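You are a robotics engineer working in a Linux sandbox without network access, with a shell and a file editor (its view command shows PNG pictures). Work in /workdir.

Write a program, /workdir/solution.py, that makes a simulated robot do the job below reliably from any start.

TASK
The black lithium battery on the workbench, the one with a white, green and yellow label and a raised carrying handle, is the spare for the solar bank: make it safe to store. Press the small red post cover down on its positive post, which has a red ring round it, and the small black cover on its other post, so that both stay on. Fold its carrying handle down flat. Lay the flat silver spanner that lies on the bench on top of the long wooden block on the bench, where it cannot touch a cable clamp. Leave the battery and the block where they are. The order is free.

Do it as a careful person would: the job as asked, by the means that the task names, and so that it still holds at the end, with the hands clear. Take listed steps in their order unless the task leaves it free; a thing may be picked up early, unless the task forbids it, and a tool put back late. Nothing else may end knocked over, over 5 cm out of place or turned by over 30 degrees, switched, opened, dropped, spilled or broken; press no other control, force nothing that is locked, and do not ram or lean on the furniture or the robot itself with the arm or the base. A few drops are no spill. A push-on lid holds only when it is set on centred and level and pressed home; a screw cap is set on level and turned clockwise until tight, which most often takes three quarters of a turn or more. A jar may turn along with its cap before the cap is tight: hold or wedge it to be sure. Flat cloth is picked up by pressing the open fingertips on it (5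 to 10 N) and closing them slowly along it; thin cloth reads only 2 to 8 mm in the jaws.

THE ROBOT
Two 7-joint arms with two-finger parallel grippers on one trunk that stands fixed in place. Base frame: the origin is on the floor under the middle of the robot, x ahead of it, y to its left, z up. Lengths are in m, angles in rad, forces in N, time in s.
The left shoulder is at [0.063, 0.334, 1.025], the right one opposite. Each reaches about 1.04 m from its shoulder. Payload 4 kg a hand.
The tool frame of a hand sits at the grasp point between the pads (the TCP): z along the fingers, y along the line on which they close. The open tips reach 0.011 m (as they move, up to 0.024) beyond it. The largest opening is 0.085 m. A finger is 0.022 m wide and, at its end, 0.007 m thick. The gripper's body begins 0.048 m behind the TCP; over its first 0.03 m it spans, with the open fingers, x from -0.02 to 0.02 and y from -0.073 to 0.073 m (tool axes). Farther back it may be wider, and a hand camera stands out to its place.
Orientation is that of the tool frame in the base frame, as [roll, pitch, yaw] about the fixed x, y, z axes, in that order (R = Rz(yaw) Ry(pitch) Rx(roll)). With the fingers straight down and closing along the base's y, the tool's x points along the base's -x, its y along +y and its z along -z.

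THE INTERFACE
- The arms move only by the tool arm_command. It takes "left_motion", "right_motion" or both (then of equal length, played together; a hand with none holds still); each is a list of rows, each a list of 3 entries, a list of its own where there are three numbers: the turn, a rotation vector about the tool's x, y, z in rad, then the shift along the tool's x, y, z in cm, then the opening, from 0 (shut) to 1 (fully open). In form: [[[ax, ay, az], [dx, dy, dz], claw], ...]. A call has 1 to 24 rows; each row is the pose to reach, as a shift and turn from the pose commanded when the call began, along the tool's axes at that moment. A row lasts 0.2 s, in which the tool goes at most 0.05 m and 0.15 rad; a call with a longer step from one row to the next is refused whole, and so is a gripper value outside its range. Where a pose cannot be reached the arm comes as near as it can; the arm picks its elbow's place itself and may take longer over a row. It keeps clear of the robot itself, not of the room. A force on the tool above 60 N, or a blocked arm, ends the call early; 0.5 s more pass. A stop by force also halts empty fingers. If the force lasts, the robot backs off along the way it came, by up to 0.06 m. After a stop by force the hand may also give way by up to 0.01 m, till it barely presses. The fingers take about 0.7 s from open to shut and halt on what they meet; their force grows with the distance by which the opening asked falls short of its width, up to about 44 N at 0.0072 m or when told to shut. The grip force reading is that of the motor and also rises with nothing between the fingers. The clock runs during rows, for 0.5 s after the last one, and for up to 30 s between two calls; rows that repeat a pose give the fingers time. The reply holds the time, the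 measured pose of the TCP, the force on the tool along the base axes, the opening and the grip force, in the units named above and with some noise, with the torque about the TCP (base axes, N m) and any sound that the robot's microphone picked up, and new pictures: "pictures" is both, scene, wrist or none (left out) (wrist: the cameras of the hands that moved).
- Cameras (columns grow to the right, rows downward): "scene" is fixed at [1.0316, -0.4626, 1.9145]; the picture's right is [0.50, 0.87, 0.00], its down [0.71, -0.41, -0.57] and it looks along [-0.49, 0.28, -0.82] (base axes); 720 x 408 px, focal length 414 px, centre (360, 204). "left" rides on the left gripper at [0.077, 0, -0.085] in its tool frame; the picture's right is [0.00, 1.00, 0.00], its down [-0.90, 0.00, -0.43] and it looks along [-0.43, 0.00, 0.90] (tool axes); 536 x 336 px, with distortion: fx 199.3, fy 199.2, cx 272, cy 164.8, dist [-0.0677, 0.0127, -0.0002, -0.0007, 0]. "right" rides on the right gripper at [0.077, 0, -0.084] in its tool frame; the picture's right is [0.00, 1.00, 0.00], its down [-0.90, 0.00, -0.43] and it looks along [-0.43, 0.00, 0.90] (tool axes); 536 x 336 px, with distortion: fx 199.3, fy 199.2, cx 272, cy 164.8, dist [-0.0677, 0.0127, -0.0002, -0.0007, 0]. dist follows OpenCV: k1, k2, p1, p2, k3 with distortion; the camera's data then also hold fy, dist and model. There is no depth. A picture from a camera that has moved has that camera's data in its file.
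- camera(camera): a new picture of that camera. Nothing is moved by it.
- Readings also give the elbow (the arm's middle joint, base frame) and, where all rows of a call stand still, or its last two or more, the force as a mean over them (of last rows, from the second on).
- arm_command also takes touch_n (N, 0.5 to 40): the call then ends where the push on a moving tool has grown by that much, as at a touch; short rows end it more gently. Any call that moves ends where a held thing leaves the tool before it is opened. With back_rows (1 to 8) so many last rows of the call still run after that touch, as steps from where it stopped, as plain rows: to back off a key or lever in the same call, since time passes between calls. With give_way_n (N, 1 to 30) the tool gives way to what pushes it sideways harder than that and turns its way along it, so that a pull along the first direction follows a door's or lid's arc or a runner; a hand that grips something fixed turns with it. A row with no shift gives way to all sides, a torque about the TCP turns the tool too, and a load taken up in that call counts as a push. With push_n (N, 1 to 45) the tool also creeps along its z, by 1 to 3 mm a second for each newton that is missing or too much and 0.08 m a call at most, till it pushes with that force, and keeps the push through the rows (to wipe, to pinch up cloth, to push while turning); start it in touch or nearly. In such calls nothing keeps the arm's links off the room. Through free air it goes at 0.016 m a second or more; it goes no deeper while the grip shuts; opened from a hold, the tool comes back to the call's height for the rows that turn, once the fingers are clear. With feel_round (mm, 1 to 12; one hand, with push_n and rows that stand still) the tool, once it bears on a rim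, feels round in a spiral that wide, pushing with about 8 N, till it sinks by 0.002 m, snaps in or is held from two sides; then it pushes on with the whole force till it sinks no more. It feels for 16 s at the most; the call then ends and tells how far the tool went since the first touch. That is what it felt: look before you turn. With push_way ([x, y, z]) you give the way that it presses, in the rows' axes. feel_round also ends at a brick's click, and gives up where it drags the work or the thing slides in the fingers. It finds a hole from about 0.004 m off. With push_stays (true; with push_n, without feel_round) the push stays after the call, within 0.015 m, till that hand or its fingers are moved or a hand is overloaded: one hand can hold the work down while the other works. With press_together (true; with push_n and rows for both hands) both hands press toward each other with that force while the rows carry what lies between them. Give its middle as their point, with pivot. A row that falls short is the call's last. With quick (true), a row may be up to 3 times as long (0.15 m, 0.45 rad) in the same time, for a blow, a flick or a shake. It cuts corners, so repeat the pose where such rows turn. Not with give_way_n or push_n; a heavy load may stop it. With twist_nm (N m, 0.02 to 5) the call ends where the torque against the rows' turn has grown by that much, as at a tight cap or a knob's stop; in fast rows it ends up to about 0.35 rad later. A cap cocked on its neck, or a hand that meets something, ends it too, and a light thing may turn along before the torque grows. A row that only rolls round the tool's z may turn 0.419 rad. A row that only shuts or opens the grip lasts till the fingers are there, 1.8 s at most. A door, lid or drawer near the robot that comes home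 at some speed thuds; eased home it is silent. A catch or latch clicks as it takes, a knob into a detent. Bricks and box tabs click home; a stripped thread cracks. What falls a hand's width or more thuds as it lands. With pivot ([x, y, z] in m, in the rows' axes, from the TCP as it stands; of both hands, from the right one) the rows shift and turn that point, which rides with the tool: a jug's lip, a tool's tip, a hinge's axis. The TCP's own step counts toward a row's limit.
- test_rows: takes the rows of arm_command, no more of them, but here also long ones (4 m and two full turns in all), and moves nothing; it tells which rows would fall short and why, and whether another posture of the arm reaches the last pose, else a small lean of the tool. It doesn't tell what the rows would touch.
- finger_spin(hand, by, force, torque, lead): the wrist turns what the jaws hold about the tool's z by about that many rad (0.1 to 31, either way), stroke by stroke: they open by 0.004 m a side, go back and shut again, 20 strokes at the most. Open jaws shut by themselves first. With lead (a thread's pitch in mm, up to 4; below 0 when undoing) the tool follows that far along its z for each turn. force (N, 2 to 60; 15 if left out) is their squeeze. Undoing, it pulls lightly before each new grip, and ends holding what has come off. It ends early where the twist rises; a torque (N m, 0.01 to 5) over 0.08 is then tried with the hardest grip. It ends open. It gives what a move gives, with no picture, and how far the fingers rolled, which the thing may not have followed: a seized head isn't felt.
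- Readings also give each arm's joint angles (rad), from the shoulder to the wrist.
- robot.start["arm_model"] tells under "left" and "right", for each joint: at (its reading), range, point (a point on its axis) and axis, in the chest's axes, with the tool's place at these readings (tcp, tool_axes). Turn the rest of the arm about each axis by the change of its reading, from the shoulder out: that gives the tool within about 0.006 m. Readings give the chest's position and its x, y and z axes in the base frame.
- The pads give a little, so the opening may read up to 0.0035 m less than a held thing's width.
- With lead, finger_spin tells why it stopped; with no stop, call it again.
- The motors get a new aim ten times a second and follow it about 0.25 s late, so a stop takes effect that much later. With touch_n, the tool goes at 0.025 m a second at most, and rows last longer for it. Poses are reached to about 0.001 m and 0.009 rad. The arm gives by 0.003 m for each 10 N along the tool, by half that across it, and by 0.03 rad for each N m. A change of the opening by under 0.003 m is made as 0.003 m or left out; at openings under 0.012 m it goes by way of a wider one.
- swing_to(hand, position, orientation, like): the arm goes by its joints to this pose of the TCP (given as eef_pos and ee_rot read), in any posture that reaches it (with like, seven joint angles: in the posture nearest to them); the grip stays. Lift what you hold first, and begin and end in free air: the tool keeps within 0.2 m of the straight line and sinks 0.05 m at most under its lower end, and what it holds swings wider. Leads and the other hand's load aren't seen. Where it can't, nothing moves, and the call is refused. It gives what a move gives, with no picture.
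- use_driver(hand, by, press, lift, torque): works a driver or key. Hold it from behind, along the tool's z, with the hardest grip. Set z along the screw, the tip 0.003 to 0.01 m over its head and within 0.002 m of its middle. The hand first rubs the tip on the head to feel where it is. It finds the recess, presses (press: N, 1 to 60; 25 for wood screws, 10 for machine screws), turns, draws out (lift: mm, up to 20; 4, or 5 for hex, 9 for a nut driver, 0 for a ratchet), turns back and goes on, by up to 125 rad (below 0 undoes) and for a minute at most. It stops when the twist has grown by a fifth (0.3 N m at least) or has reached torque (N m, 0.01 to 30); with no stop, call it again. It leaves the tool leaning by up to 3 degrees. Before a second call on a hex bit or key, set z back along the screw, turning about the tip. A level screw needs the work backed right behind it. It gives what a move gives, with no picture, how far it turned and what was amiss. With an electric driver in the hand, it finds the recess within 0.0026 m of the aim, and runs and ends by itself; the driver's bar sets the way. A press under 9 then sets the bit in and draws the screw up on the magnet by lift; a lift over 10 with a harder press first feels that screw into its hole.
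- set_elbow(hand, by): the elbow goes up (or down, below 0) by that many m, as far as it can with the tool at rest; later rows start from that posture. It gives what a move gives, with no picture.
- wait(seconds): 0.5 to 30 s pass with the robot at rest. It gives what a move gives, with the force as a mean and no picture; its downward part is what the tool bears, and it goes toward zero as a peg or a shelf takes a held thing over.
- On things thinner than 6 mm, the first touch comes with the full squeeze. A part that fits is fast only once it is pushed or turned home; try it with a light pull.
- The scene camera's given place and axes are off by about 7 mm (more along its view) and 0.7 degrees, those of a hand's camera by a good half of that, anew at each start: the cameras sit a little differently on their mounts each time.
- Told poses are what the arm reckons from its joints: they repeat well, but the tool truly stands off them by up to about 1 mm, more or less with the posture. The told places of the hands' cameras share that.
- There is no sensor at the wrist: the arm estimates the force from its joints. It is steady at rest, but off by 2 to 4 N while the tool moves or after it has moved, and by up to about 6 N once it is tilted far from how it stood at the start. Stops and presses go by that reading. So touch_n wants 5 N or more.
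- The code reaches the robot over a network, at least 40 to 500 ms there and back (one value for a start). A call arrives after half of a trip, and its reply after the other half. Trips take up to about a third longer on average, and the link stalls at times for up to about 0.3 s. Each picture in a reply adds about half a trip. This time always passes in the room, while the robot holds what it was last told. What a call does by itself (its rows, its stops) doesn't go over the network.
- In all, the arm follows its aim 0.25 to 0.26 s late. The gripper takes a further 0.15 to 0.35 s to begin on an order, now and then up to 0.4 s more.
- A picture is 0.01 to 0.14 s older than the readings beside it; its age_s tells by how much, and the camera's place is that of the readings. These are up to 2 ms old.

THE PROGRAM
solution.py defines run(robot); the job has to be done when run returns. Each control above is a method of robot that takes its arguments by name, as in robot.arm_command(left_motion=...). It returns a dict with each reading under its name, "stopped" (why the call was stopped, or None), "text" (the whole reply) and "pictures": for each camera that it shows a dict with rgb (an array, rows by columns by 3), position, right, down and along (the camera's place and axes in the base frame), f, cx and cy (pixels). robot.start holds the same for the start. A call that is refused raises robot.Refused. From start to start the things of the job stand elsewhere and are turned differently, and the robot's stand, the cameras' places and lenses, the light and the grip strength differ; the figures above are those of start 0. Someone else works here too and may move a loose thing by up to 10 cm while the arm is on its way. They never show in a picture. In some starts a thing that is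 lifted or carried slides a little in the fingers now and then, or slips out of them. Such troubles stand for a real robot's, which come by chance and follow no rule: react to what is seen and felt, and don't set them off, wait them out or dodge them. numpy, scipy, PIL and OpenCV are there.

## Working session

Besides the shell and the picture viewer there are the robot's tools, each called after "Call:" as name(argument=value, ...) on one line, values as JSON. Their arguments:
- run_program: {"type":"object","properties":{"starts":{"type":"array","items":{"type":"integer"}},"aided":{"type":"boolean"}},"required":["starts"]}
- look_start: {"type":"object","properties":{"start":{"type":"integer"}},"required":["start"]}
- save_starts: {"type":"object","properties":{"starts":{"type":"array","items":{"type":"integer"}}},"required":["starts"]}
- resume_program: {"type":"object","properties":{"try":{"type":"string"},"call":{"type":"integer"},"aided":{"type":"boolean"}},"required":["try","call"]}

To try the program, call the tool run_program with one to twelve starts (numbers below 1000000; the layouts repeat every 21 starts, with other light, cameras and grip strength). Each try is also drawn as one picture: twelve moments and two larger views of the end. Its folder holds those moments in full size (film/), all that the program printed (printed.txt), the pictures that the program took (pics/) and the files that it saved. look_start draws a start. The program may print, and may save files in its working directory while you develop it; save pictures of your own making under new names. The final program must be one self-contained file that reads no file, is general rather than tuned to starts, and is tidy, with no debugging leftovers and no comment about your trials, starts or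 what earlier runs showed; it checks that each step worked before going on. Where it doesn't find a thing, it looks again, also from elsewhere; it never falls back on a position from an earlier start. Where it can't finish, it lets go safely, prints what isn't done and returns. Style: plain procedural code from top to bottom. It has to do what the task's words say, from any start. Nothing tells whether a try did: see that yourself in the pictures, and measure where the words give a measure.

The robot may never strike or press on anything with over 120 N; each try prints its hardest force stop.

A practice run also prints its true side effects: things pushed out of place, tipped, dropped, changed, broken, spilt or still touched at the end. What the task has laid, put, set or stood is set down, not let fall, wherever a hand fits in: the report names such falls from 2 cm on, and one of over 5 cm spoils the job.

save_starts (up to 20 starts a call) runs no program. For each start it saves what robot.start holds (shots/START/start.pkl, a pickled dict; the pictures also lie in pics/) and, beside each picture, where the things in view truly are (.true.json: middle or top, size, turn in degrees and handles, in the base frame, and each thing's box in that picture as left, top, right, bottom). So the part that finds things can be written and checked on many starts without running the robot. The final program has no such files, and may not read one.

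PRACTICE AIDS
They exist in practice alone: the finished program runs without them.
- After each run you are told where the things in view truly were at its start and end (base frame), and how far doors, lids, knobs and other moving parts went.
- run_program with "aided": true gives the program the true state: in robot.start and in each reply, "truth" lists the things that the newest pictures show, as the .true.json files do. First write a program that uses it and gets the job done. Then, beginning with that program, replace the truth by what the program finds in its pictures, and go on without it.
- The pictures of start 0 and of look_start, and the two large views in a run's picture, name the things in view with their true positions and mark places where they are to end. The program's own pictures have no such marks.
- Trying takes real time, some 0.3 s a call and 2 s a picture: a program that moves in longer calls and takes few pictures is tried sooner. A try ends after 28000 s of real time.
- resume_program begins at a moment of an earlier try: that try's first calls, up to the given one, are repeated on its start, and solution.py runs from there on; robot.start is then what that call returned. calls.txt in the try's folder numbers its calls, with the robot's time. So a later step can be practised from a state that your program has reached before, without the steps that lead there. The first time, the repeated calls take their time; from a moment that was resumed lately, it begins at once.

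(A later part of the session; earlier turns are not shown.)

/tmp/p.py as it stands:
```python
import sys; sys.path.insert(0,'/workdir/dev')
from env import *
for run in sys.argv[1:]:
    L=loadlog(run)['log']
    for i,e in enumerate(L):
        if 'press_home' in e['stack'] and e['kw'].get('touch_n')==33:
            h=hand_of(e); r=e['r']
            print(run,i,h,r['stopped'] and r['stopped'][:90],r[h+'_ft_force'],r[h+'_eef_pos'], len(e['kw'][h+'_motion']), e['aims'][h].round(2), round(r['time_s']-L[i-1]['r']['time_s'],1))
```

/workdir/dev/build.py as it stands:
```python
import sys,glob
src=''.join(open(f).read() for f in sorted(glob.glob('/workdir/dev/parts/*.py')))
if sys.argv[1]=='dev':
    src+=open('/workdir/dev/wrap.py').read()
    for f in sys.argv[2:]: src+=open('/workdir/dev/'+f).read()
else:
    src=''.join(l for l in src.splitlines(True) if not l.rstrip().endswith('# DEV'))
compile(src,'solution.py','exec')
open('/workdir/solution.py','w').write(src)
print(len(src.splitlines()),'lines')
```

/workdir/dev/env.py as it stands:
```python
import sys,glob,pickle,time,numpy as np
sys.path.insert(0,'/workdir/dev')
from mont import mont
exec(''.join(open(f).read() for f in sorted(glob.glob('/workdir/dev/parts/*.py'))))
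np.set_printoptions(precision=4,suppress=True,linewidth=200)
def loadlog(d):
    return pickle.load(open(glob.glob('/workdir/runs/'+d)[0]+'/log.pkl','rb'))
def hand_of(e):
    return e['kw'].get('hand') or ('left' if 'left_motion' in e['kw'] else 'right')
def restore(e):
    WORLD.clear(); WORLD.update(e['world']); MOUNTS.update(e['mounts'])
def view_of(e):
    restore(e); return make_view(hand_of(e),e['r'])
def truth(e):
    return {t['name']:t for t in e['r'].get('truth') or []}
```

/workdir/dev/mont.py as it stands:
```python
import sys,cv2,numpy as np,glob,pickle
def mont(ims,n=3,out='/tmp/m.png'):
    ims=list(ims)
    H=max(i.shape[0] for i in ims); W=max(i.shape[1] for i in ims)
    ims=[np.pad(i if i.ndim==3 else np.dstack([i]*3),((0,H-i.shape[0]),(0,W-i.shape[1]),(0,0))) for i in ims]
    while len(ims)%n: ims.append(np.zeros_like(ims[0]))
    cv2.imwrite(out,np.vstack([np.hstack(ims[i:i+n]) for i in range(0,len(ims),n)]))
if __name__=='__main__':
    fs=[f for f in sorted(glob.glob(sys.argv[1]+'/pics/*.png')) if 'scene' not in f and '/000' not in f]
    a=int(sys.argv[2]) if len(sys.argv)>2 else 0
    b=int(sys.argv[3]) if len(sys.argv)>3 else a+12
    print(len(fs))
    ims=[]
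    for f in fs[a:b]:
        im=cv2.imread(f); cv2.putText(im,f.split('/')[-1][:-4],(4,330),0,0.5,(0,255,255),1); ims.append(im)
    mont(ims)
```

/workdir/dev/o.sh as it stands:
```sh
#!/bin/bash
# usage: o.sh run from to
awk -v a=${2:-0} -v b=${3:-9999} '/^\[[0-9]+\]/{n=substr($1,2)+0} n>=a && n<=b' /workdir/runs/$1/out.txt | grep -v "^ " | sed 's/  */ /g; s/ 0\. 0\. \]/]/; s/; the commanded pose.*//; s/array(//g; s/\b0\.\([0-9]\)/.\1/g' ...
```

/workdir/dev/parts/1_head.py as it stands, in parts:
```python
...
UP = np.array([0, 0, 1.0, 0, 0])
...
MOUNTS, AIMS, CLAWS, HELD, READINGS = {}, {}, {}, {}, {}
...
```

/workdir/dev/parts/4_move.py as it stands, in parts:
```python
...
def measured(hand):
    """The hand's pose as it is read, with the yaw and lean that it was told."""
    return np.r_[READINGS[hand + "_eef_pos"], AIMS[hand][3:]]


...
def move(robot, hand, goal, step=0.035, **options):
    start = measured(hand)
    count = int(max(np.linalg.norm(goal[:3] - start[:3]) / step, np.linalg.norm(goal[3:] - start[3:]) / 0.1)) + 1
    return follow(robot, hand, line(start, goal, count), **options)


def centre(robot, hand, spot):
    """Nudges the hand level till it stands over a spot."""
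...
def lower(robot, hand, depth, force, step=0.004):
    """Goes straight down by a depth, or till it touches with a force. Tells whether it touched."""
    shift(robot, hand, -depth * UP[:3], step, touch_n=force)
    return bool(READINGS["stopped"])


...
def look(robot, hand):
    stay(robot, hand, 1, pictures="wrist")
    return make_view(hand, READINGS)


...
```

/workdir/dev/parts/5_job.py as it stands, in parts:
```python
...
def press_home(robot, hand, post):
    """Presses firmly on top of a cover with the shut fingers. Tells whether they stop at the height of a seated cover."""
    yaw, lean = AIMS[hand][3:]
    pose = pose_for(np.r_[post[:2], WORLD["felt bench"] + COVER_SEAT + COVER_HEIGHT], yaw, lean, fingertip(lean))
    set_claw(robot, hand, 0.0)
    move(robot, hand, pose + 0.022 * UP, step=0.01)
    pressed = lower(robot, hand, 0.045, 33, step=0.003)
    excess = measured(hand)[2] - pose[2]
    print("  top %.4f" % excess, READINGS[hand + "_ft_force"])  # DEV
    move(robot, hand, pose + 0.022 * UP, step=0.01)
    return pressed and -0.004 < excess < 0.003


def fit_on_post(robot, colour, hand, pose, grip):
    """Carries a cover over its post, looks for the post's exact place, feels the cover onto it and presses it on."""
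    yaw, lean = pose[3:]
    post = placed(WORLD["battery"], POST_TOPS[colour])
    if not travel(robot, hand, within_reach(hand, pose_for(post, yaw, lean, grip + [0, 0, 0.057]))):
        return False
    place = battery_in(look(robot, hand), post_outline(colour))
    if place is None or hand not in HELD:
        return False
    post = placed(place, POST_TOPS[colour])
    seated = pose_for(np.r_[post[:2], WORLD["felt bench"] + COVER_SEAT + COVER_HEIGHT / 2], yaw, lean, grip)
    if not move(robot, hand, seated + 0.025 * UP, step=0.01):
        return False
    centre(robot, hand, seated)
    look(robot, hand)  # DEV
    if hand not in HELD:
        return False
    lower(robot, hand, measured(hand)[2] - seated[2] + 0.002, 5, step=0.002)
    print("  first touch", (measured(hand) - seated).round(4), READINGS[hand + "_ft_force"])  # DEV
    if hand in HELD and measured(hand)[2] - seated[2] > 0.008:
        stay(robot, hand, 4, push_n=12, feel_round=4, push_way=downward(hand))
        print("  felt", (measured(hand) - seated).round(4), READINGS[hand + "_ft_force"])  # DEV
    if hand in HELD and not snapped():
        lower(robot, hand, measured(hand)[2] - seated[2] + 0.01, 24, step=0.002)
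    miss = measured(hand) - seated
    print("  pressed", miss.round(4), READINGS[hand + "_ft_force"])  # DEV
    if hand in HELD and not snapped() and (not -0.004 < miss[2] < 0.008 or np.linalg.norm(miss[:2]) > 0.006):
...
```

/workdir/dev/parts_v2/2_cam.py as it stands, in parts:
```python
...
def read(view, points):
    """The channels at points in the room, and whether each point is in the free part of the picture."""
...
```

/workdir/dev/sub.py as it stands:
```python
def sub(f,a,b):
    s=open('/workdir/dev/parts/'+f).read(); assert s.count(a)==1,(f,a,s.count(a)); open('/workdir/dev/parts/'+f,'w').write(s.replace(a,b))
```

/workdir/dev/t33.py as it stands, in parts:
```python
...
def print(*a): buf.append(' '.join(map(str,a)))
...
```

```bash
cd /workdir/dev && python3 - <<'EOF'
from sub import sub
sub('5_job.py','''    pressed = lower(robot, hand, 0.045, 33, step=0.003)
''','''    lower(robot, hand, 0.066, 30, step=0.003)
''')
sub('5_job.py','return pressed and -0.004 < excess < 0.003','return -0.004 < excess < 0.003')
sub('5_job.py','''    if not move(robot, hand, seated + 0.025 * UP, step=0.01):
        return False
    centre(robot, hand, seated)
    look(robot, hand)  # DEV
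    if hand not in HELD:
        return False
    lower(robot, hand, measured(hand)[2] - seated[2] + 0.002, 5, step=0.002)
''','''    if not move(robot, hand, seated + 0.025 * UP, step=0.01) and hand in HELD:
        return False
    centre(robot, hand, seated)
    look(robot, hand)  # DEV
    if hand in HELD:
        lower(robot, hand, measured(hand)[2] - seated[2] + 0.002, 5, step=0.002)
''')
sub('5_job.py','''    """Carries a cover over its post, looks for the post's exact place, feels the cover onto it and presses it on."""''',
'''    """Carries a cover over its post, looks for the post's exact place, feels the cover onto it and presses it on.
    A cover that leaves the fingers just over the post may have landed on it, so the press follows then too."""''')
EOF
cd .. && python3 dev/build.py dev
```

```text
1246 lines
```

Call:
run_program(starts=[60,63,71,72,73,74,75,76,77,78])

```text
start 60: the program ran to its end; ended at 295 s after 146 calls; force stops 0; side effects: none; picture: runs/020_start60/film.png
truly, at the start (base frame, m): lithium battery middle [0.591, 0.165, 0.917], turned 159.0 degrees; handle of battery zero four two one middle [0.602, 0.16, 1.056], turned to 90.0 degrees (shut 0.0, open 92.0); spanner middle [0.668, -0.197, 0.823], turned -174.0 degrees; long wood block middle [0.562, -0.364, 0.839], turned -136.0 degrees; gauge button of battery zero four two one middle [0.532, 0.149, 1.012], slid to -0.0 (shut 0.0, open 0.002)
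truly, at the end (base frame, m): lithium battery middle [0.591, 0.165, 0.917], turned 159.0 degrees; handle of battery zero four two one middle [0.64, 0.146, 1.016], turned to -0.0 degrees (shut 0.0, open 92.0); spanner middle [0.562, -0.363, 0.861], turned -137.0 degrees; long wood block middle [0.562, -0.364, 0.839], turned -136.0 degrees; red post cover middle [0.493, 0.064, 1.008], turned -72.0 degrees; gauge button of battery zero four two one middle [0.532, 0.149, 1.012], slid to -0.0 (shut 0.0, open 0.002); black post cover middle [0.584, 0.305, 1.008], turned -102.0 degrees
truly, parts that move: handle of battery zero four two one turns from 0 (shut) to 92 (open) degrees: 90 at the start, -0 to 90 on the way, -0 at the end; gauge button of battery zero four two one slides from 0 (shut) to 2 (open) mm: -0 at the start, -0 to -0 on the way, -0 at the end; wing nut of the left red link clamp turns from 0 (shut) to 180 (open) degrees: 0 at the start, 0 to 0 on the way, 0 at the end; multimeter dial turns from -50 (shut) to 50 (open) degrees: 0 at the start, 0 to 0 on the way, 0 at the end; wing nut of the left black link clamp turns from 0 (shut) to 180 (open) degrees: 0 at the start, 0 to 0 on the way, 0 at the end; wing nut of the black inverter clamp turns from 0 (shut) to 180 (open) degrees: 0 at the start, 0 to 0 on the way, 0 at the end; wing nut of the right red link clamp turns from 0 (shut) to 180 (open) degrees: -0 at the start, -0 to -0 on the way, -0 at the end; wing nut of the right black link clamp turns from 0 (shut) to 180 (open) degrees: -0 at the start, -0 to -0 on the way, -0 at the end
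Done.
calls 146 slips 0

start 63: the program ran to its end; ended at 309 s after 146 calls; force stops 0; side effects: none; picture: runs/020_start63/film.png
truly, at the start (base frame, m): lithium battery middle [0.575, 0.011, 0.917], turned 4.0 degrees; handle of battery zero four two one middle [0.563, 0.01, 1.056], turned to 90.0 degrees (shut 0.0, open 92.0); spanner middle [0.567, -0.303, 0.823], turned 174.0 degrees; long wood block middle [0.571, -0.58, 0.839], turned 96.0 degrees
truly, at the end (base frame, m): lithium battery middle [0.575, 0.011, 0.917], turned 4.0 degrees; handle of battery zero four two one middle [0.523, 0.007, 1.016], turned to -0.0 degrees (shut 0.0, open 92.0); spanner middle [0.57, -0.578, 0.861], turned 96.0 degrees; long wood block middle [0.571, -0.58, 0.839], turned 96.0 degrees; red post cover middle [0.621, 0.144, 1.008], turned -101.0 degrees; black post cover middle [0.641, -0.113, 1.008], turned -130.0 degrees
truly, parts that move: handle of battery zero four two one turns from 0 (shut) to 92 (open) degrees: 90 at the start, -0 to 90 on the way, -0 at the end; wing nut of the left red link clamp turns from 0 (shut) to 180 (open) degrees: 0 at the start, 0 to 0 on the way, 0 at the end; multimeter dial turns from -50 (shut) to 50 (open) degrees: 0 at the start, 0 to 0 on the way, 0 at the end; wing nut of the left black link clamp turns from 0 (shut) to 180 (open) degrees: 0 at the start, 0 to 0 on the way, 0 at the end; gauge button of battery zero four two one slides from 0 (shut) to 2 (open) mm: -0 at the start, -0 to -0 on the way, -0 at the end; wing nut of the black inverter clamp turns from 0 (shut) to 180 (open) degrees: 0 at the start, 0 to 0 on the way, 0 at the end; wing nut of the right red link clamp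 turns from 0 (shut) to 180 (open) degrees: -0 at the start, -0 to -0 on the way, -0 at the end; right bench drawer slides from 0 (shut) to 360 (open) mm: 0 at the start, 0 to 0 on the way, 0 at the end
Done.
calls 146 slips 0

start 71: the program ran to its end; ended at 345 s after 174 calls; force stops 0; side effects: none; picture: runs/020_start71/film.png
truly, at the start (base frame, m): lithium battery middle [0.507, 0.137, 0.917], turned -176.0 degrees; handle of battery zero four two one middle [0.519, 0.138, 1.056], turned to 90.0 degrees (shut 0.0, open 92.0); spanner middle [0.591, -0.311, 0.823], turned 108.0 degrees; long wood block middle [0.454, -0.507, 0.839], turned 67.0 degrees; gauge button of battery zero four two one middle [0.46, 0.097, 1.012], slid to -0.0 (shut 0.0, open 0.002); red post cover middle [0.54, -0.12, 0.832], turned -90.0 degrees
truly, at the end (base frame, m): lithium battery middle [0.507, 0.137, 0.917], turned -176.0 degrees; handle of battery zero four two one middle [0.559, 0.141, 1.016], turned to -0.0 degrees (shut 0.0, open 92.0); spanner middle [0.452, -0.508, 0.861], turned 67.0 degrees; long wood block middle [0.454, -0.507, 0.839], turned 67.0 degrees; black post cover middle [0.441, 0.261, 1.008], turned -111.0 degrees; gauge button of battery zero four two one middle [0.46, 0.097, 1.012], slid to -0.0 (shut 0.0, open 0.002); red post cover middle [0.461, 0.004, 1.008], turned -90.0 degrees
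truly, parts that move: handle of battery zero four two one turns from 0 (shut) to 92 (open) degrees: 90 at the start, -0 to 90 on the way, -0 at the end; gauge button of battery zero four two one slides from 0 (shut) to 2 (open) mm: -0 at the start, -0 to -0 on the way, -0 at the end; multimeter dial turns from -50 (shut) to 50 (open) degrees: 0 at the start, 0 to 0 on the way, 0 at the end; wing nut of the left red link clamp turns from 0 (shut) to 180 (open) degrees: 0 at the start, 0 to 0 on the way, 0 at the end; wing nut of the left black link clamp turns from 0 (shut) to 180 (open) degrees: 0 at the start, 0 to 0 on the way, 0 at the end; wing nut of the black inverter clamp turns from 0 (shut) to 180 (open) degrees: 0 at the start, 0 to 0 on the way, 0 at the end; wing nut of the right red link clamp turns from 0 (shut) to 180 (open) degrees: -0 at the start, -0 to -0 on the way, -0 at the end; wing nut of the right black link clamp turns from 0 (shut) to 180 (open) degrees: -0 at the start, -0 to -0 on the way, -0 at the end
Done.
calls 174 slips 1

start 72: the program ran to its end; ended at 338 s after 146 calls; force stops 0; side effects: none; picture: runs/020_start72/film.png
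truly, at the start (base frame, m): lithium battery middle [0.499, 0.316, 0.917], turned 166.0 degrees; handle of battery zero four two one middle [0.511, 0.313, 1.056], turned to 90.0 degrees (shut 0.0, open 92.0); spanner middle [0.443, -0.134, 0.823], turned 147.0 degrees; long wood block middle [0.56, -0.438, 0.839], turned 98.0 degrees; gauge button of battery zero four two one middle [0.442, 0.293, 1.012], slid to -0.0 (shut 0.0, open 0.002); red post cover middle [0.54, -0.02, 0.832], turned -90.0 degrees
truly, at the end (base frame, m): lithium battery middle [0.499, 0.316, 0.917], turned 166.0 degrees; handle of battery zero four two one middle [0.549, 0.303, 1.016], turned to -0.0 degrees (shut 0.0, open 92.0); spanner middle [0.558, -0.437, 0.861], turned 98.0 degrees; long wood block middle [0.56, -0.438, 0.839], turned 98.0 degrees; gauge button of battery zero four two one middle [0.442, 0.293, 1.012], slid to -0.0 (shut 0.0, open 0.002); red post cover middle [0.413, 0.205, 1.008], turned -70.0 degrees; black post cover middle [0.477, 0.455, 1.008], turned -120.0 degrees
truly, parts that move: handle of battery zero four two one turns from 0 (shut) to 92 (open) degrees: 90 at the start, -0 to 90 on the way, -0 at the end; gauge button of battery zero four two one slides from 0 (shut) to 2 (open) mm: -0 at the start, -0 to -0 on the way, -0 at the end; wing nut of the left red link clamp turns from 0 (shut) to 180 (open) degrees: 0 at the start, 0 to 0 on the way, 0 at the end; multimeter dial turns from -50 (shut) to 50 (open) degrees: 0 at the start, 0 to 0 on the way, 0 at the end; wing nut of the left black link clamp turns from 0 (shut) to 180 (open) degrees: 0 at the start, 0 to 0 on the way, 0 at the end; wing nut of the black inverter clamp turns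 from 0 (shut) to 180 (open) degrees: 0 at the start, 0 to 0 on the way, 0 at the end; right bench drawer slides from 0 (shut) to 360 (open) mm: 0 at the start, 0 to 0 on the way, 0 at the end; wing nut of the right red link clamp turns from 0 (shut) to 180 (open) degrees: -0 at the start, -0 to -0 on the way, -0 at the end
Done.
calls 146 slips 0

start 73: the program ran to its end; ended at 340 s after 171 calls; force stops 0; side effects: none; picture: runs/020_start73/film.png
truly, at the start (base frame, m): lithium battery middle [0.499, 0.102, 0.917], turned -176.0 degrees; handle of battery zero four two one middle [0.511, 0.102, 1.056], turned to 90.0 degrees (shut 0.0, open 92.0); spanner middle [0.568, -0.372, 0.823], turned -18.0 degrees; long wood block middle [0.548, -0.529, 0.839], turned 19.0 degrees; gauge button of battery zero four two one middle [0.451, 0.063, 1.012], slid to -0.0 (shut 0.0, open 0.002)
truly, at the end (base frame, m): lithium battery middle [0.499, 0.102, 0.917], turned -176.0 degrees; handle of battery zero four two one middle [0.551, 0.105, 1.016], turned to -0.0 degrees (shut 0.0, open 92.0); spanner middle [0.549, -0.527, 0.861], turned 19.0 degrees; long wood block middle [0.548, -0.529, 0.839], turned 19.0 degrees; gauge button of battery zero four two one middle [0.451, 0.063, 1.012], slid to -0.0 (shut 0.0, open 0.002); black post cover middle [0.435, 0.227, 1.008], turned 176.0 degrees; red post cover middle [0.451, -0.03, 1.008], turned -74.0 degrees
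truly, parts that move: handle of battery zero four two one turns from 0 (shut) to 92 (open) degrees: 90 at the start, -0 to 90 on the way, -0 at the end; gauge button of battery zero four two one slides from 0 (shut) to 2 (open) mm: -0 at the start, -0 to -0 on the way, -0 at the end; multimeter dial turns from -50 (shut) to 50 (open) degrees: 0 at the start, 0 to 0 on the way, 0 at the end; wing nut of the left red link clamp turns from 0 (shut) to 180 (open) degrees: 0 at the start, 0 to 0 on the way, 0 at the end; wing nut of the left black link clamp turns from 0 (shut) to 180 (open) degrees: 0 at the start, 0 to 0 on the way, 0 at the end; wing nut of the black inverter clamp turns from 0 (shut) to 180 (open) degrees: 0 at the start, 0 to 0 on the way, 0 at the end; wing nut of the right red link clamp turns from 0 (shut) to 180 (open) degrees: -0 at the start, -0 to -0 on the way, -0 at the end; wing nut of the right black link clamp turns from 0 (shut) to 180 (open) degrees: -0 at the start, -0 to -0 on the way, -0 at the end
Done.
calls 171 slips 1

start 74: the program ran to its end; ended at 355 s after 169 calls; force stops 0; side effects: none; picture: runs/020_start74/film.png
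truly, at the start (base frame, m): lithium battery middle [0.59, 0.013, 0.917], turned 161.0 degrees; handle of battery zero four two one middle [0.601, 0.009, 1.056], turned to 90.0 degrees (shut 0.0, open 92.0); spanner middle [0.711, -0.311, 0.823], turned -88.0 degrees; long wood block middle [0.541, -0.4, 0.839], turned -101.0 degrees; gauge button of battery zero four two one middle [0.531, -0.005, 1.012], slid to -0.0 (shut 0.0, open 0.002)
truly, at the end (base frame, m): lithium battery middle [0.59, 0.013, 0.917], turned 161.0 degrees; handle of battery zero four two one middle [0.639, -0.004, 1.016], turned to -0.0 degrees (shut 0.0, open 92.0); spanner middle [0.54, -0.399, 0.861], turned 78.0 degrees; long wood block middle [0.541, -0.4, 0.839], turned -101.0 degrees; red post cover middle [0.495, -0.091, 1.008], turned -89.0 degrees; gauge button of battery zero four two one middle [0.531, -0.005, 1.012], slid to -0.0 (shut 0.0, open 0.002); black post cover middle [0.579, 0.153, 1.008], turned -110.0 degrees
truly, parts that move: handle of battery zero four two one turns from 0 (shut) to 92 (open) degrees: 90 at the start, -0 to 90 on the way, -0 at the end; gauge button of battery zero four two one slides from 0 (shut) to 2 (open) mm: -0 at the start, -0 to -0 on the way, -0 at the end; wing nut of the left red link clamp turns from 0 (shut) to 180 (open) degrees: 0 at the start, 0 to 0 on the way, 0 at the end; multimeter dial turns from -50 (shut) to 50 (open) degrees: 0 at the start, 0 to 0 on the way, 0 at the end; wing nut of the left black link clamp turns from 0 (shut) to 180 (open) degrees: 0 at the start, 0 to 0 on the way, 0 at the end; wing nut of the black inverter clamp turns from 0 (shut) to 180 (open) degrees: 0 at the start, 0 to 0 on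 the way, 0 at the end; wing nut of the right red link clamp turns from 0 (shut) to 180 (open) degrees: -0 at the start, -0 to -0 on the way, -0 at the end; wing nut of the right black link clamp turns from 0 (shut) to 180 (open) degrees: -0 at the start, -0 to -0 on the way, -0 at the end
Done.
calls 169 slips 1

start 75: the program ran to its end; ended at 367 s after 169 calls; force stops 0; side effects: none; picture: runs/020_start75/film.png
truly, at the start (base frame, m): lithium battery middle [0.364, 0.03, 0.917], turned -180.0 degrees; handle of battery zero four two one middle [0.376, 0.03, 1.056], turned to 90.0 degrees (shut 0.0, open 92.0); spanner middle [0.502, -0.529, 0.823], turned -111.0 degrees; long wood block middle [0.344, -0.653, 0.839], turned -60.0 degrees; gauge button of battery zero four two one middle [0.314, -0.006, 1.012], slid to -0.0 (shut 0.0, open 0.002); red post cover middle [0.44, -0.32, 0.832], turned -90.0 degrees
truly, at the end (base frame, m): lithium battery middle [0.364, 0.03, 0.917], turned -180.0 degrees; handle of battery zero four two one middle [0.416, 0.03, 1.016], turned to -0.0 degrees (shut 0.0, open 92.0); spanner middle [0.343, -0.652, 0.861], turned -60.0 degrees; long wood block middle [0.344, -0.653, 0.839], turned -60.0 degrees; gauge button of battery zero four two one middle [0.314, -0.006, 1.012], slid to -0.0 (shut 0.0, open 0.002); red post cover middle [0.308, -0.099, 1.008], turned -26.0 degrees; black post cover middle [0.308, 0.159, 1.008], turned -64.0 degrees
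truly, parts that move: handle of battery zero four two one turns from 0 (shut) to 92 (open) degrees: 90 at the start, -0 to 90 on the way, -0 at the end; gauge button of battery zero four two one slides from 0 (shut) to 2 (open) mm: -0 at the start, -0 to -0 on the way, -0 at the end; wing nut of the black inverter clamp turns from 0 (shut) to 180 (open) degrees: 0 at the start, 0 to 0 on the way, 0 at the end; multimeter dial turns from -50 (shut) to 50 (open) degrees: 0 at the start, 0 to 0 on the way, 0 at the end; wing nut of the left red link clamp turns from 0 (shut) to 180 (open) degrees: 0 at the start, 0 to 0 on the way, 0 at the end; wing nut of the left black link clamp turns from 0 (shut) to 180 (open) degrees: 0 at the start, 0 to 0 on the way, 0 at the end; wing nut of the right red link clamp turns from 0 (shut) to 180 (open) degrees: -0 at the start, -0 to -0 on the way, -0 at the end; wing nut of the right black link clamp turns from 0 (shut) to 180 (open) degrees: -0 at the start, -0 to -0 on the way, -0 at the end
Done.
calls 169 slips 1

start 76: the program ran to its end; ended at 367 s after 172 calls; force stops 0; side effects: none; picture: runs/020_start76/film.png
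truly, at the start (base frame, m): lithium battery middle [0.517, 0.071, 0.917], turned -170.0 degrees; handle of battery zero four two one middle [0.529, 0.073, 1.056], turned to 90.0 degrees (shut 0.0, open 92.0); spanner middle [0.5, -0.235, 0.823], turned -118.0 degrees; long wood block middle [0.547, -0.565, 0.839], turned -96.0 degrees; gauge button of battery zero four two one middle [0.474, 0.027, 1.012], slid to -0.0 (shut 0.0, open 0.002)
truly, at the end (base frame, m): lithium battery middle [0.517, 0.071, 0.917], turned -170.0 degrees; handle of battery zero four two one middle [0.568, 0.08, 1.016], turned to -0.0 degrees (shut 0.0, open 92.0); spanner middle [0.547, -0.566, 0.861], turned 84.0 degrees; long wood block middle [0.547, -0.566, 0.839], turned -96.0 degrees; black post cover middle [0.439, 0.188, 1.008], turned -121.0 degrees; gauge button of battery zero four two one middle [0.474, 0.027, 1.012], slid to -0.0 (shut 0.0, open 0.002); red post cover middle [0.485, -0.066, 1.008], turned -71.0 degrees
truly, parts that move: handle of battery zero four two one turns from 0 (shut) to 92 (open) degrees: 90 at the start, -0 to 90 on the way, -0 at the end; gauge button of battery zero four two one slides from 0 (shut) to 2 (open) mm: -0 at the start, -0 to -0 on the way, -0 at the end; wing nut of the left red link clamp turns from 0 (shut) to 180 (open) degrees: 0 at the start, 0 to 0 on the way, 0 at the end; multimeter dial turns from -50 (shut) to 50 (open) degrees: 0 at the start, 0 to 0 on the way, 0 at the end; wing nut of the left black link clamp turns from 0 (shut) to 180 (open) degrees: 0 at the start, 0 to 0 on the way, 0 at the end; wing nut of the black inverter clamp turns from 0 (shut) to 180 (open) degrees: 0 at the start, 0 to 0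 on the way, 0 at the end; wing nut of the right red link clamp turns from 0 (shut) to 180 (open) degrees: -0 at the start, -0 to -0 on the way, -0 at the end; wing nut of the right black link clamp turns from 0 (shut) to 180 (open) degrees: -0 at the start, -0 to -0 on the way, -0 at the end
Done.
calls 172 slips 1

start 77: the program ran to its end; ended at 342 s after 169 calls; force stops 0; side effects: none; picture: runs/020_start77/film.png
truly, at the start (base frame, m): lithium battery middle [0.481, 0.087, 0.917], turned -157.0 degrees; handle of battery zero four two one middle [0.492, 0.092, 1.056], turned to 90.0 degrees (shut 0.0, open 92.0); spanner middle [0.519, -0.466, 0.823], turned 3.0 degrees; long wood block middle [0.485, -0.646, 0.839], turned 91.0 degrees; gauge button of battery zero four two one middle [0.45, 0.034, 1.012], slid to -0.0 (shut 0.0, open 0.002)
truly, at the end (base frame, m): lithium battery middle [0.481, 0.087, 0.917], turned -157.0 degrees; handle of battery zero four two one middle [0.529, 0.107, 1.016], turned to -0.0 degrees (shut 0.0, open 92.0); spanner middle [0.485, -0.645, 0.861], turned -89.0 degrees; long wood block middle [0.485, -0.646, 0.839], turned 91.0 degrees; black post cover middle [0.378, 0.183, 1.008], turned -145.0 degrees; gauge button of battery zero four two one middle [0.45, 0.034, 1.012], slid to -0.0 (shut 0.0, open 0.002); red post cover middle [0.481, -0.054, 1.008], turned -71.0 degrees
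truly, parts that move: handle of battery zero four two one turns from 0 (shut) to 92 (open) degrees: 90 at the start, -0 to 90 on the way, -0 at the end; gauge button of battery zero four two one slides from 0 (shut) to 2 (open) mm: -0 at the start, -0 to -0 on the way, -0 at the end; multimeter dial turns from -50 (shut) to 50 (open) degrees: 0 at the start, 0 to 0 on the way, 0 at the end; wing nut of the left red link clamp turns from 0 (shut) to 180 (open) degrees: 0 at the start, 0 to 0 on the way, 0 at the end; wing nut of the left black link clamp turns from 0 (shut) to 180 (open) degrees: 0 at the start, 0 to 0 on the way, 0 at the end; wing nut of the black inverter clamp turns from 0 (shut) to 180 (open) degrees: 0 at the start, 0 to 0 on the way, 0 at the end; wing nut of the right red link clamp turns from 0 (shut) to 180 (open) degrees: -0 at the start, -0 to -0 on the way, -0 at the end; wing nut of the right black link clamp turns from 0 (shut) to 180 (open) degrees: -0 at the start, -0 to -0 on the way, -0 at the end
Done.
calls 169 slips 0

start 78: the program ran to its end; ended at 368 s after 186 calls; force stops 0; side effects: none; picture: runs/020_start78/film.png
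truly, at the start (base frame, m): lithium battery middle [0.56, 0.1, 0.917], turned 180.0 degrees; handle of battery zero four two one middle [0.572, 0.1, 1.056], turned to 90.0 degrees (shut 0.0, open 92.0); spanner middle [0.521, -0.278, 0.823], turned -87.0 degrees; long wood block middle [0.618, -0.543, 0.839], turned 9.0 degrees; gauge button of battery zero four two one middle [0.51, 0.064, 1.012], slid to -0.0 (shut 0.0, open 0.002)
truly, at the end (base frame, m): lithium battery middle [0.56, 0.1, 0.917], turned 180.0 degrees; handle of battery zero four two one middle [0.612, 0.1, 1.016], turned to -0.0 degrees (shut 0.0, open 92.0); spanner middle [0.618, -0.541, 0.861], turned -172.0 degrees; long wood block middle [0.618, -0.543, 0.839], turned 9.0 degrees; gauge button of battery zero four two one middle [0.51, 0.064, 1.012], slid to -0.0 (shut 0.0, open 0.002); red post cover middle [0.504, -0.029, 1.008], turned -21.0 degrees; black post cover middle [0.504, 0.229, 1.008], turned -112.0 degrees
truly, parts that move: handle of battery zero four two one turns from 0 (shut) to 92 (open) degrees: 90 at the start, -0 to 90 on the way, -0 at the end; gauge button of battery zero four two one slides from 0 (shut) to 2 (open) mm: -0 at the start, -0 to -0 on the way, -0 at the end; wing nut of the left red link clamp turns from 0 (shut) to 180 (open) degrees: 0 at the start, 0 to 0 on the way, 0 at the end; multimeter dial turns from -50 (shut) to 50 (open) degrees: 0 at the start, 0 to 0 on the way, 0 at the end; wing nut of the left black link clamp turns from 0 (shut) to 180 (open) degrees: 0 at the start, 0 to 0 on the way, 0 at the end; wing nut of the black inverter clamp turns from 0 (shut) to 180 (open) degrees: 0 at the start, 0 to 0 on the way, 0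 at the end; wing nut of the right red link clamp turns from 0 (shut) to 180 (open) degrees: -0 at the start, -0 to -0 on the way, -0 at the end; right bench drawer slides from 0 (shut) to 360 (open) mm: 0 at the start, 0 to 0 on the way, 0 at the end
Done.
calls 186 slips 0
```

```bash
cd /workdir && python3 dev/sumr.py '020_*'; python3 /tmp/p.py 020_start60 020_start63 020_start75 020_start74 | cut -c1-40,120-220
```

```text
60: Pg down-1 e2 P h-1.0 Pg t1 <snap> top-0.3 Pg t1 <snap> top-0.3 e2 Done.(146)
63: Pg down-2 e0 P h-0.4 Pg t1 <snap> top-0.4 Pg t1 <snap> top-0.7 e1 Done.(146)
71: Pg SLIP@43 Pg down-0 e1 P h-0.4 Pg t1 <snap> top-0.4 Pg B35 t1 <snap> top-0.5 e1 Done.(174)
72: Pg down-3 e2 P h-0.1 Pg t18 f1 <snap> top-1.1 Pg t0 <snap> top-0.8 e2 Done.(146)
73: Pg SLIP@42 Pg down0 e2 P h0.1 Pg t2 <snap> top-0.5 Pg t1 <snap> top-0.3 e2 Done.(171)
74: Pg SLIP@44 DOWNFAIL Pg down-0 e1 P h-0.9 Pg t1 <snap> top-0.6 Pg t1 <snap> top-0.5 e1 Done.(169)
75: Pg SLIP@43 Pg down-0 e1 P h-0.3 P c63g t19 <snap> f1 top-0.7 Pg t18 f6 <snap> top-0.3 e1 Done.(169)
76: Pg SLIP@41 Pg down0 e0 P h0.3 Pg t3 <snap> top-0.4 Pg t1 <snap> top-0.3 e0 Done.(172)
77: P Pg down0 e0 P h-1.2 Pg t18 f1 <snap> top0.1 Pg t1 <snap> top-0.3 e0 Done.(169)
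78: Pg down-0 e2 P h0.1 Pg t2 <snap> top-0.4 Pg t17 f15 down-7 Pg t17 f6 <snap> top-0.3 e2 Done.(186)
```

View /workdir/runs/020_start78/film.png

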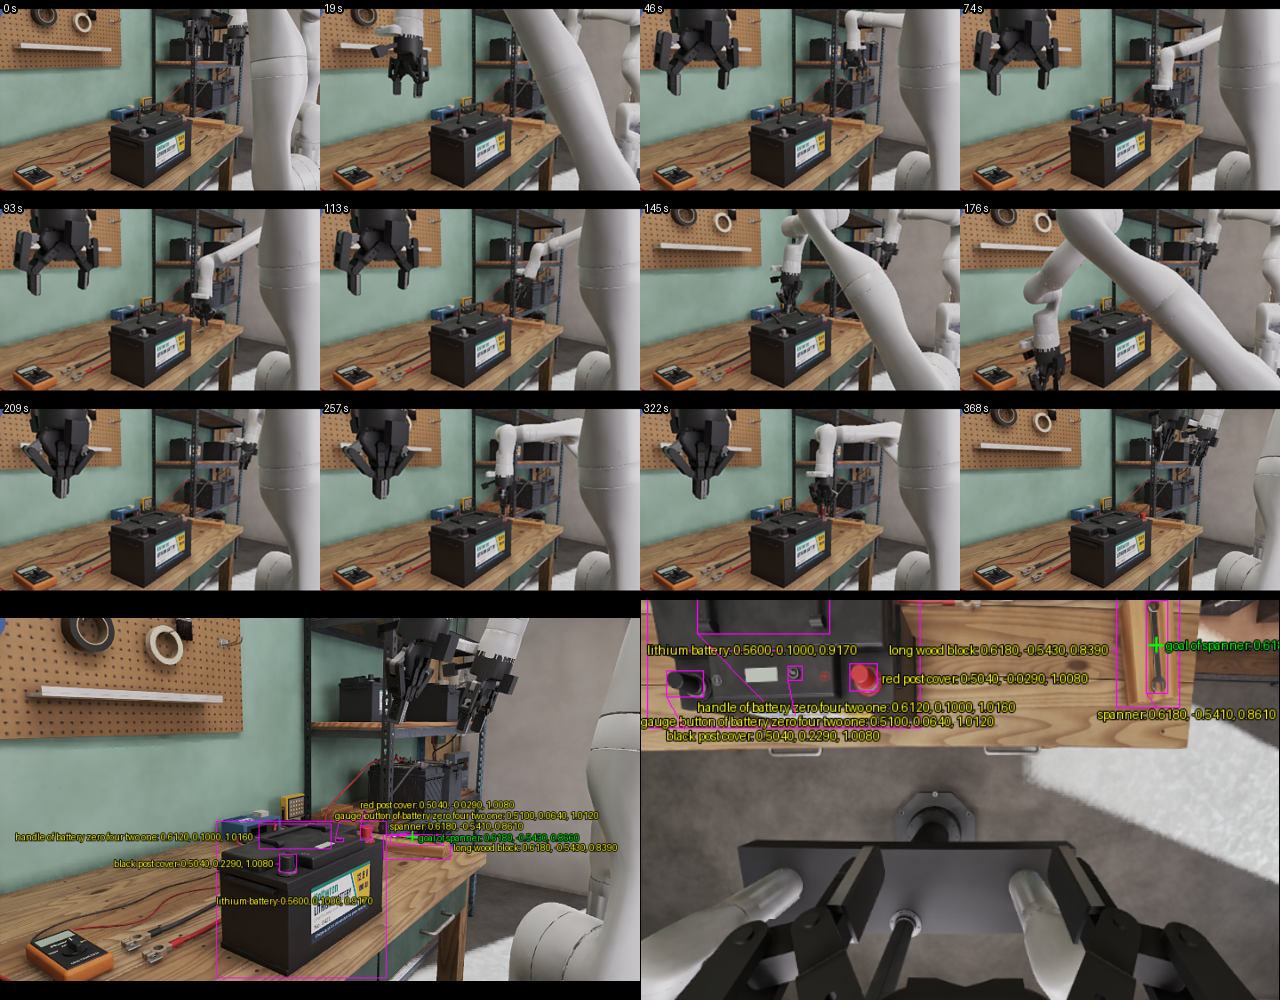

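```bash
cd /workdir && bash dev/o.sh 020_start78 108 175 | grep -v "spanner\|blk" | cut -c1-170; echo; bash dev/o.sh 020_start74 38 66 | grep -v "spanner \.0[12]" | cut -c1-130
```

```text
[111] close [ .5897 -.1689 0.] .92
[113] ways -.22 [.96 .6 .59 .49 .49 .62 .64 .53 .48]
[113] close [ .59 -.1688 0.] 1.01
[116] touch True .8199 [ .0003 -.0007 -.0115]
[118] grip [-.0003 -0. .0156]
[122] battery close [-1. .7 0. ] .50
[125] first touch [-.0007 -.0001 .0173] [.9, .9, -2.0]
[126] TEXT the right tool went since the first touch: [-.0024, .0031, -.0021]
[126] felt [-.0034 .0033 .0152] [.7, 2.3, 7.5]
[127] pressed [-.0032 .0027 .0148] [1.7, 1.1, -.9]
[131] set down True True [-.0005 -.0001 -.0066]
[143] cover red [ .5897 -.1693 0.] [.97 .01 .05]
[143] cover red [ .34 -.3853 0. .038 0. ] [-.06 -.02 -0. ]
[143] cover red [ .5233 -.0395 0. .19 0. ] [ .04 .01 -0. ]
[143] plan -.28 ['right', [ .59, -.17, .85, .35, 0. ]), [ .5 , -.03, 1.03, 1.57, 0. ])]
[147] close [ .5888 -.1696 0.] .91
[149] ways -.18 [.93 .59 .56 .45 .45 .63 .63 .52 .43]
[149] close [ .5897 -.1695 0.] .99
[151] touch True .8199 [ .0003 -.0001 -.0115]
[153] grip [.0003 0. .0155]
[157] battery close [-.5] .54
[163] first touch [ 0. -.0009 .0172] [1.5, 2.0, 1.0]
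[164] STOP stopped in row 4 (right hand): it sank and bears again, or is held from two sides
[164] TEXT the right tool went since the first touch: [.0002, .0005, -.0115]
[164] felt [ .0001 -.0004 .0057] [3.4, 2.3, -.1]
[165] TEXT heard: snap
[165] pressed [ 0. -.0006 -.0005] [.5, -.2, 12.9]
[171] top -.0003 [1.4, .4, .9]

[39] grip [.0007 0. .0215]
[44] STOP stopped in row 8 (right hand): the held thing left the tool
[44] set down True False [ .0011 -.0004 .0135]
[54] spanner 0 [ .7855 -.4591 4.6426] [.56 .57 .54 .55 .54 .58]
[54] spanner .038 [ .5438 -.3992 1.2939] [.94 .85 .94 .85 .94 .85]
[54] plan -1.53 ['right', [ .54, -.4 , .88, 1.29, 0. ]), [ .54, -.4 , .88, 1.36, 0. ])]
[58] spanner 0 [ .5436 -.4008 1.2948] [.79 .67 .79 .76 .79 .67]
[58] spanner .038 [ .5443 -.3998 1.2955] [.93 .85 .93 .85 .93 .85]
[60] spanner 0 [ .543 -.4016 1.2944] [.78 .66 .66 .73 .5 .47]
[60] spanner .038 [ .544 -.4001 1.2949] [.93 .85 .93 .85 .93 .85]
[63] grip [-.0006 -0. .0217]
```

```bash
cd /workdir && python3 - <<'EOF'
import sys,glob; sys.path.insert(0,'/workdir/dev')
from env import *
import numpy as np
for d in sorted(glob.glob('runs/01[5679]_*')+glob.glob('runs/020_*')):
    run=d[5:]
    L=loadlog(run)['log']
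    for i,e in enumerate(L):
        if 'feel_round' in e['kw']:
            h=hand_of(e); r=e['r']; p=L[i-1]['r']
            dlt=(np.array(r[h+'_eef_pos'])-p[h+'_eef_pos'])*1e3
            print(run[:3],run[9:],h[0],e['held'].get(h,'-')[:1],'lean %.2f'%e['aims'][h][4],dlt.round(1),'%.0fs'%(r['time_s']-p['time_s']),(r['stopped'] or '')[32:75])
EOF
```

```text
015 42 r r lean 0.45 [  0.4  -2.3 -15.9] 10s t sank and bears again, or is held from two
015 45 r r lean 0.00 [  0.7   1.7 -16.7] 7s t sank and bears again, or is held from two
015 46 r r lean 0.00 [  1.2   1.  -16.1] 5s t sank and bears again, or is held from two
015 48 r r lean -0.15 [  1.3   1.6 -13.5] 9s t sank and bears again, or is held from two
016 53 r r lean -0.30 [-0.6  5.2 -2.9] 17s 
016 54 r r lean 0.00 [  0.4   1.2 -16.1] 14s t sank and bears again, or is held from two
016 55 r r lean 0.00 [  1.4   2.1 -16.6] 5s t sank and bears again, or is held from two
016 56 l b lean 0.00 [  0.7   0.7 -11.1] 6s  sank and bears again, or is held from two 
019 59 l r lean 0.75 [ -1.7  -1.8 -16.3] 18s 
019 60 l b lean 0.00 [  1.6  -0.8 -16.5] 5s  sank and bears again, or is held from two 
019 62 l b lean 0.00 [ 0.9  1.9 -9.5] 10s  sank and bears again, or is held from two 
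019 62 r r lean 0.00 [  1.3   1.7 -16.3] 5s t sank and bears again, or is held from two
019 65 l b lean 0.00 [  2.6  -0.8 -16.5] 5s  sank and bears again, or is held from two 
019 67 r r lean 0.00 [  1.2   0.7 -16.4] 5s t sank and bears again, or is held from two
019 68 l b lean 0.00 [ 2.1 -0.9 -9.5] 7s  sank and bears again, or is held from two 
019 68 r r lean 0.00 [  3.1  -1.  -17.4] 10s t sank and bears again, or is held from two
019 68 l r lean 0.00 [  3.7  -4.6 -15.6] 15s  sank and bears again, or is held from two 
019 69 r r lean 0.00 [  1.3   0.3 -16.4] 5s t sank and bears again, or is held from two
020 72 l b lean -0.15 [  1.8  -2.  -16.4] 6s  sank and bears again, or is held from two 
020 75 l b lean 0.60 [  1.8  -1.3 -17.5] 6s  sank and bears again, or is held from two 
020 75 r r lean 0.00 [  1.3   0.4 -11.7] 4s t sank and bears again, or is held from two
020 77 l b lean 0.00 [  3.2  -0.2 -16.7] 9s  sank and bears again, or is held from two 
020 78 r r lean 0.00 [-2.7  3.4 -2.1] 17s 
020 78 r r lean 0.00 [  0.1   0.5 -11.5] 5s t sank and bears again, or is held from two
```

```bash
cd /workdir && cat > dev/t34.py <<'EOF'
import sys,glob,re; sys.path.insert(0,'/workdir/dev')
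from env import *
import numpy as np
rows=[]
for d in sorted(sum([glob.glob('/workdir/runs/'+g) for g in sys.argv[1:]],[])):
    run=d.split('/')[-1]
    L=loadlog(run)['log']
    O=open(d+'/out.txt').read()
    for m in re.finditer(r'\[(\d+)\]\s+first touch \[([^\]]*)\].*?\[(\d+)\]\s+pressed \[([^\]]*)\] \[([^\]]*)\]',O,re.S):
        n=int(m.group(3)); e=L[n-1]; h=hand_of(e)
        t=np.array(m.group(2).split(),float)*1e3; p=np.array(m.group(4).split(),float)*1e3; F=np.array(m.group(5).split(','),float)
        yaw,lean=e['aims'][h][3:]
        c,s=np.cos(yaw),np.sin(yaw)
        rows.append((h=='left',e['held'].get(h)=='red',lean,t[2],p[0]*c+p[1]*s,-p[0]*s+p[1]*c,p[2],F[0]*c+F[1]*s,-F[0]*s+F[1]*c))
R=np.array(rows,float)
ok=R[:,6]<5
for name,sel in (('direct',R[:,3]<8),('felt',R[:,3]>=8)):
    for hand in (0,1):
        S=R[sel&ok&(R[:,0]==hand)]
        print(name,'left' if hand else 'right',len(S),'ahead,aside mean',S[:,4:6].mean(0).round(2),'sd',S[:,4:6].std(0).round(2),'F',S[:,7:].mean(0).round(1))
print(R[(R[:,3]>=8)][:,[0,1,2,4,5,6]].round(1).tolist())
EOF
python3 dev/t34.py '01[5679]_*' '020_*'
```

```text
direct right 23 ahead,aside mean [ 0.54 -0.19] sd [0.38 0.39] F [-1.1 -1.1]
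direct left 37 ahead,aside mean [ 0.89 -0.23] sd [0.5  0.62] F [-0.8  0.5]
felt right 12 ahead,aside mean [0.85 0.01] sd [0.79 0.82] F [-3.2 -1.4]
felt left 9 ahead,aside mean [ 0.91 -0.25] sd [1.48 0.88] F [-3.2 -0.9]
[[0.0, 1.0, 0.4, -0.8, -1.3, 0.2], [0.0, 1.0, 0.0, 1.5, 0.7, -0.3], [0.0, 1.0, 0.0, 1.0, 0.4, -0.4], [0.0, 1.0, -0.2, 1.0, 0.8, -0.7], [0.0, 1.0, -0.3, 31.1, -73.8, 9.3], [0.0, 1.0, 0.0, 2.1, 1.1, -0.4], [0.0, 1.0, 0.0, 1.4, 0.9, -0.1], [1.0, 0.0, 0.0, -0.1, 0.8, -2.4], [1.0, 1.0, 0.8, -2.7, -0.3, -1.0], [1.0, 0.0, 0.0, 1.7, -1.2, -0.9], [1.0, 0.0, 0.0, 0.4, 0.9, -1.9], [0.0, 1.0, 0.0, 0.6, 0.2, -0.4], [1.0, 0.0, 0.0, 1.7, -0.4, -0.7], [0.0, 1.0, 0.0, 1.0, -1.0, 2.6], [1.0, 0.0, 0.0, 1.9, -1.2, -0.4], [0.0, 1.0, 0.0, 0.9, -1.4, -0.1], [1.0, 1.0, 0.0, 6.5, -1.3, 14.4], [0.0, 1.0, 0.0, 0.7, -0.3, -0.4], [1.0, 0.0, -0.2, 1.2, -1.6, -0.4], [1.0, 0.0, 0.6, 1.7, 0.2, 1.1], [0.0, 1.0, 0.0, 1.2, -0.1, -0.1], [1.0, 0.0, 0.0, 2.5, 0.5, 0.1], [0.0, 1.0, 0.0, -1.4, 3.9, 14.8], [0.0, 1.0, 0.0, -0.6, 0.0, -0.5]]
```

```bash
cd /workdir && rm -rf dev/parts_v3 && cp -r dev/parts dev/parts_v3 && python3 dev/build.py final && awk 'length>120{print FILENAME": "FNR": "length": "$0}' dev/parts/*.py | grep -v "# DEV" | sed 's#dev/parts/##'; python3 -m pyflakes solution.py 2>&1 | head; python3 - <<'EOF'
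import ast,re
s=open('/workdir/solution.py').read()
t=ast.parse(s)
names=[n.name for n in t.body if isinstance(n,ast.FunctionDef)]+[x.id for n in t.body if isinstance(n,ast.Assign) for x in ast.walk(n.targets[0]) if isinstance(x,ast.Name)]
print('used once or less:',[n for n in names if len(re.findall(r'\b'+n+r'\b',s))<2])
EOF
```

```text
1190 lines
1_head.py: 36: 128: FINGER_BALLS = np.array([[0, side * y, z, r] for side in (-1, 1) for y, z, r in ((0.026, 0.012, 0.013), (0.034, -0.02, 0.016))])
1_head.py: 37: 121: BODY_BALLS = np.array([[0, -0.052, -0.06, 0.02], [0, 0.052, -0.06, 0.02], [0, 0, -0.09, 0.04], [-0.03, 0, -0.085, 0.027],
1_head.py: 43: 121: # What is known so far: the last places of things, which of them have to be looked for and how the bench looked at first;
2_cam.py: 54: 125:         finger = [(x, side * y, z) for x in (-0.013, 0.013) for y in (half - 0.002, half + 0.016) for z in (tip, tip - 0.05)]
2_cam.py: 78: 132: # ---------------------------------------------------------------- the bench's height and the cameras' mounts, from the wood's grain
2_cam.py: 103: 127:     """For each pair of pictures: the rays to patches of grain that both show, and how well each patch fixes each direction."""
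2_cam.py: 114: 126:         corners = cv2.goodFeaturesToTrack(first, 200, 0.05, 8, mask=(first_wood & second_wood).astype(np.uint8), blockSize=11)
2_cam.py: 145: 126:     """Adjusts both mounts, the bench's height and, a little, each picture's own pose till the pictures agree on the grain."""
3_find.py: 28: 122:     return (sum(weight.T * measure(values).T for values, weight in maps) / (sum(weight.T for _, weight in maps) + 0.05)).T
3_find.py: 38: 135:     """Where the middle of a thing may be that lies at this height: on the bench, the block or the battery, or leaning on the block."""
3_find.py: 42: 128:     return (abs(local(WORLD[box], points)[..., :2]) < (BOXES[box][:2] + SPANNER_LENGTH * (base in LEANING_HEIGHTS)) / 2).all(-1)
3_find.py: 60: 129:     return cv2.filter2D(image.astype(np.float32), -1, (kernel / kernel.sum()).astype(np.float32), borderType=cv2.BORDER_CONSTANT)
3_find.py: 116: 121:     return [(*rectangle(DISPLAY_MIDDLE, DISPLAY_SIZE, 0.003), (1.5, 0, 0))] + post_outline("red") + post_outline("black")
3_find.py: 163: 125:                      for height, radius in ((0, COVER_RADIUS), (COVER_LIP, COVER_RADIUS), (COVER_HEIGHT, COVER_TOP_RADIUS))])
3_find.py: 164: 126:     outline, mix = rims[(rims * outward).sum(2).argmax(0), np.arange(32)], (0, 0, 1.25) if colour == "red" else (-1, -0.75, 0)
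3_find.py: 187: 124:     """The place of a cover with its tilt: it stands, on its head if its dark mouth shows on top, or it lies on its side."""
3_find.py: 189: 131:     mouth = edge_score(views, *circle(middle_of(place, 2 * COVER_HEIGHT), COVER_MOUTH, 16), 0.002, lambda change: change @ mix, 16)
3_find.py: 197: 126:     """A small round spot of the cover's colour, all by itself. What was there while the cover lay elsewhere doesn't count."""
3_find.py: 252: 124:             for _, place in peaks(np.array(scores) * supported(points, base), points, yaws, 3, 0.06) for turn in (0, np.pi)]
3_find.py: 279: 125:     guesses = sorted((place + shift + [0, 0, turn] for shift in shifts for turn in (-0.08, -0.04, 0, 0.04, 0.08)), key=score)
3_find.py: 287: 122:     wooden = fused(maps, lambda values: np.clip(values[..., 1] / 0.3, 0, 1) * np.clip((0.6 - values[..., 2]) / 0.2, 0, 1))
3_find.py: 299: 121:         sides = mean_under(edges @ [s * s, -2 * c * s, c * c], soft_box(a, abs(b) - BLOCK_SIZE[1] / 2, 0.19, step, step))
3_find.py: 320: 141:         score, place = best_of([(score * supported(middle_of(place, 0), place[3]) - 0.02 * (place[3] > 0), place) for score, place in found])
4_move.py: 28: 123:     slope = np.arcsin(wrist[..., 2] / span) - np.arccos((span ** 2 + FOREARM ** 2 - UPPER_ARM ** 2) / (2 * span * FOREARM))
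4_move.py: 41: 122:     poses[..., :2] -= wrist[..., :2] * np.maximum(1 - allowed / np.linalg.norm(wrist[..., :2], axis=-1, keepdims=True), 0)
4_move.py: 50: 127:         boxes.append((WORLD["battery"], np.array([0.07, HANDLE_SPAN + 0.02, HANDLE_PIVOT[2] + HANDLE_LENGTH + HANDLE_RADIUS])))
4_move.py: 51: 137:     gaps = [np.linalg.norm(np.maximum(abs(local(place, middles) - [0, 0, size[2] / 2]) - size / 2, 0), axis=-1) for place, size in boxes]
4_move.py: 63: 121:     spare = np.min([ARM_SPAN - span, span - ARM_FOLDED, 0.2 * (WRIST_BEND - wrist_bend(hand, poses + 0.035 * UP)[0])], 0)
4_move.py: 64: 128:     cost = 0.1 * abs(turns) + 40 * np.maximum(0.025 - room, 0) + 15 * np.maximum(0.02 - spare, 0) + 0.5 * max(lean, -1.6 * lean)
4_move.py: 83: 131:                 options.append((-first_cost - second_cost - 0.3 * np.linalg.norm(source - SHOULDERS[hand]), (hand, first, second)))
4_move.py: 215: 123:     """Goes up, across at the lowest height that is clear, and down with care; the other hand gets out of the way first."""
4_move.py: 243: 124:         for x, y, z, yaw, lean in ((0.48, 0.58, 0, 0, 0.3), (0.54, 0.42, -0.04, np.pi / 2, 0.1), (0.48, 0.32, 0.01, 0, 0.3),
4_move.py: 265: 121:     """Looks for a thing if it is missing: round where it was last, then over the whole bench from two rows of places."""
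5_job.py: 87: 133:     """Sets whatever the hands still hold down where it first lay: directly, by way of the resting pose, or else beneath the hand."""
5_job.py: 105: 125:     ends = local(WORLD["block"], placed(WORLD["spanner"], [[side * (SPANNER_LENGTH / 2 - 0.006), 0, 0] for side in (-1, 1)]))
5_job.py: 111: 132:     """Slides the spanner a little under the shut fingertips: away from the block and the battery, and toward where it first lay."""
5_job.py: 140: 123:         chosen = plan(middle_of(known, SPANNER_HEIGHT), [(known[2] + EITHER_WAY, 0)], goal, WORLD["block"][2] + EITHER_WAY)
5_job.py: 212: 122:     """Presses firmly on top of a cover with the shut fingers. Tells whether they stop at the height of a seated cover."""
python3.13: No module named pyflakes
used once or less: ['run']
```

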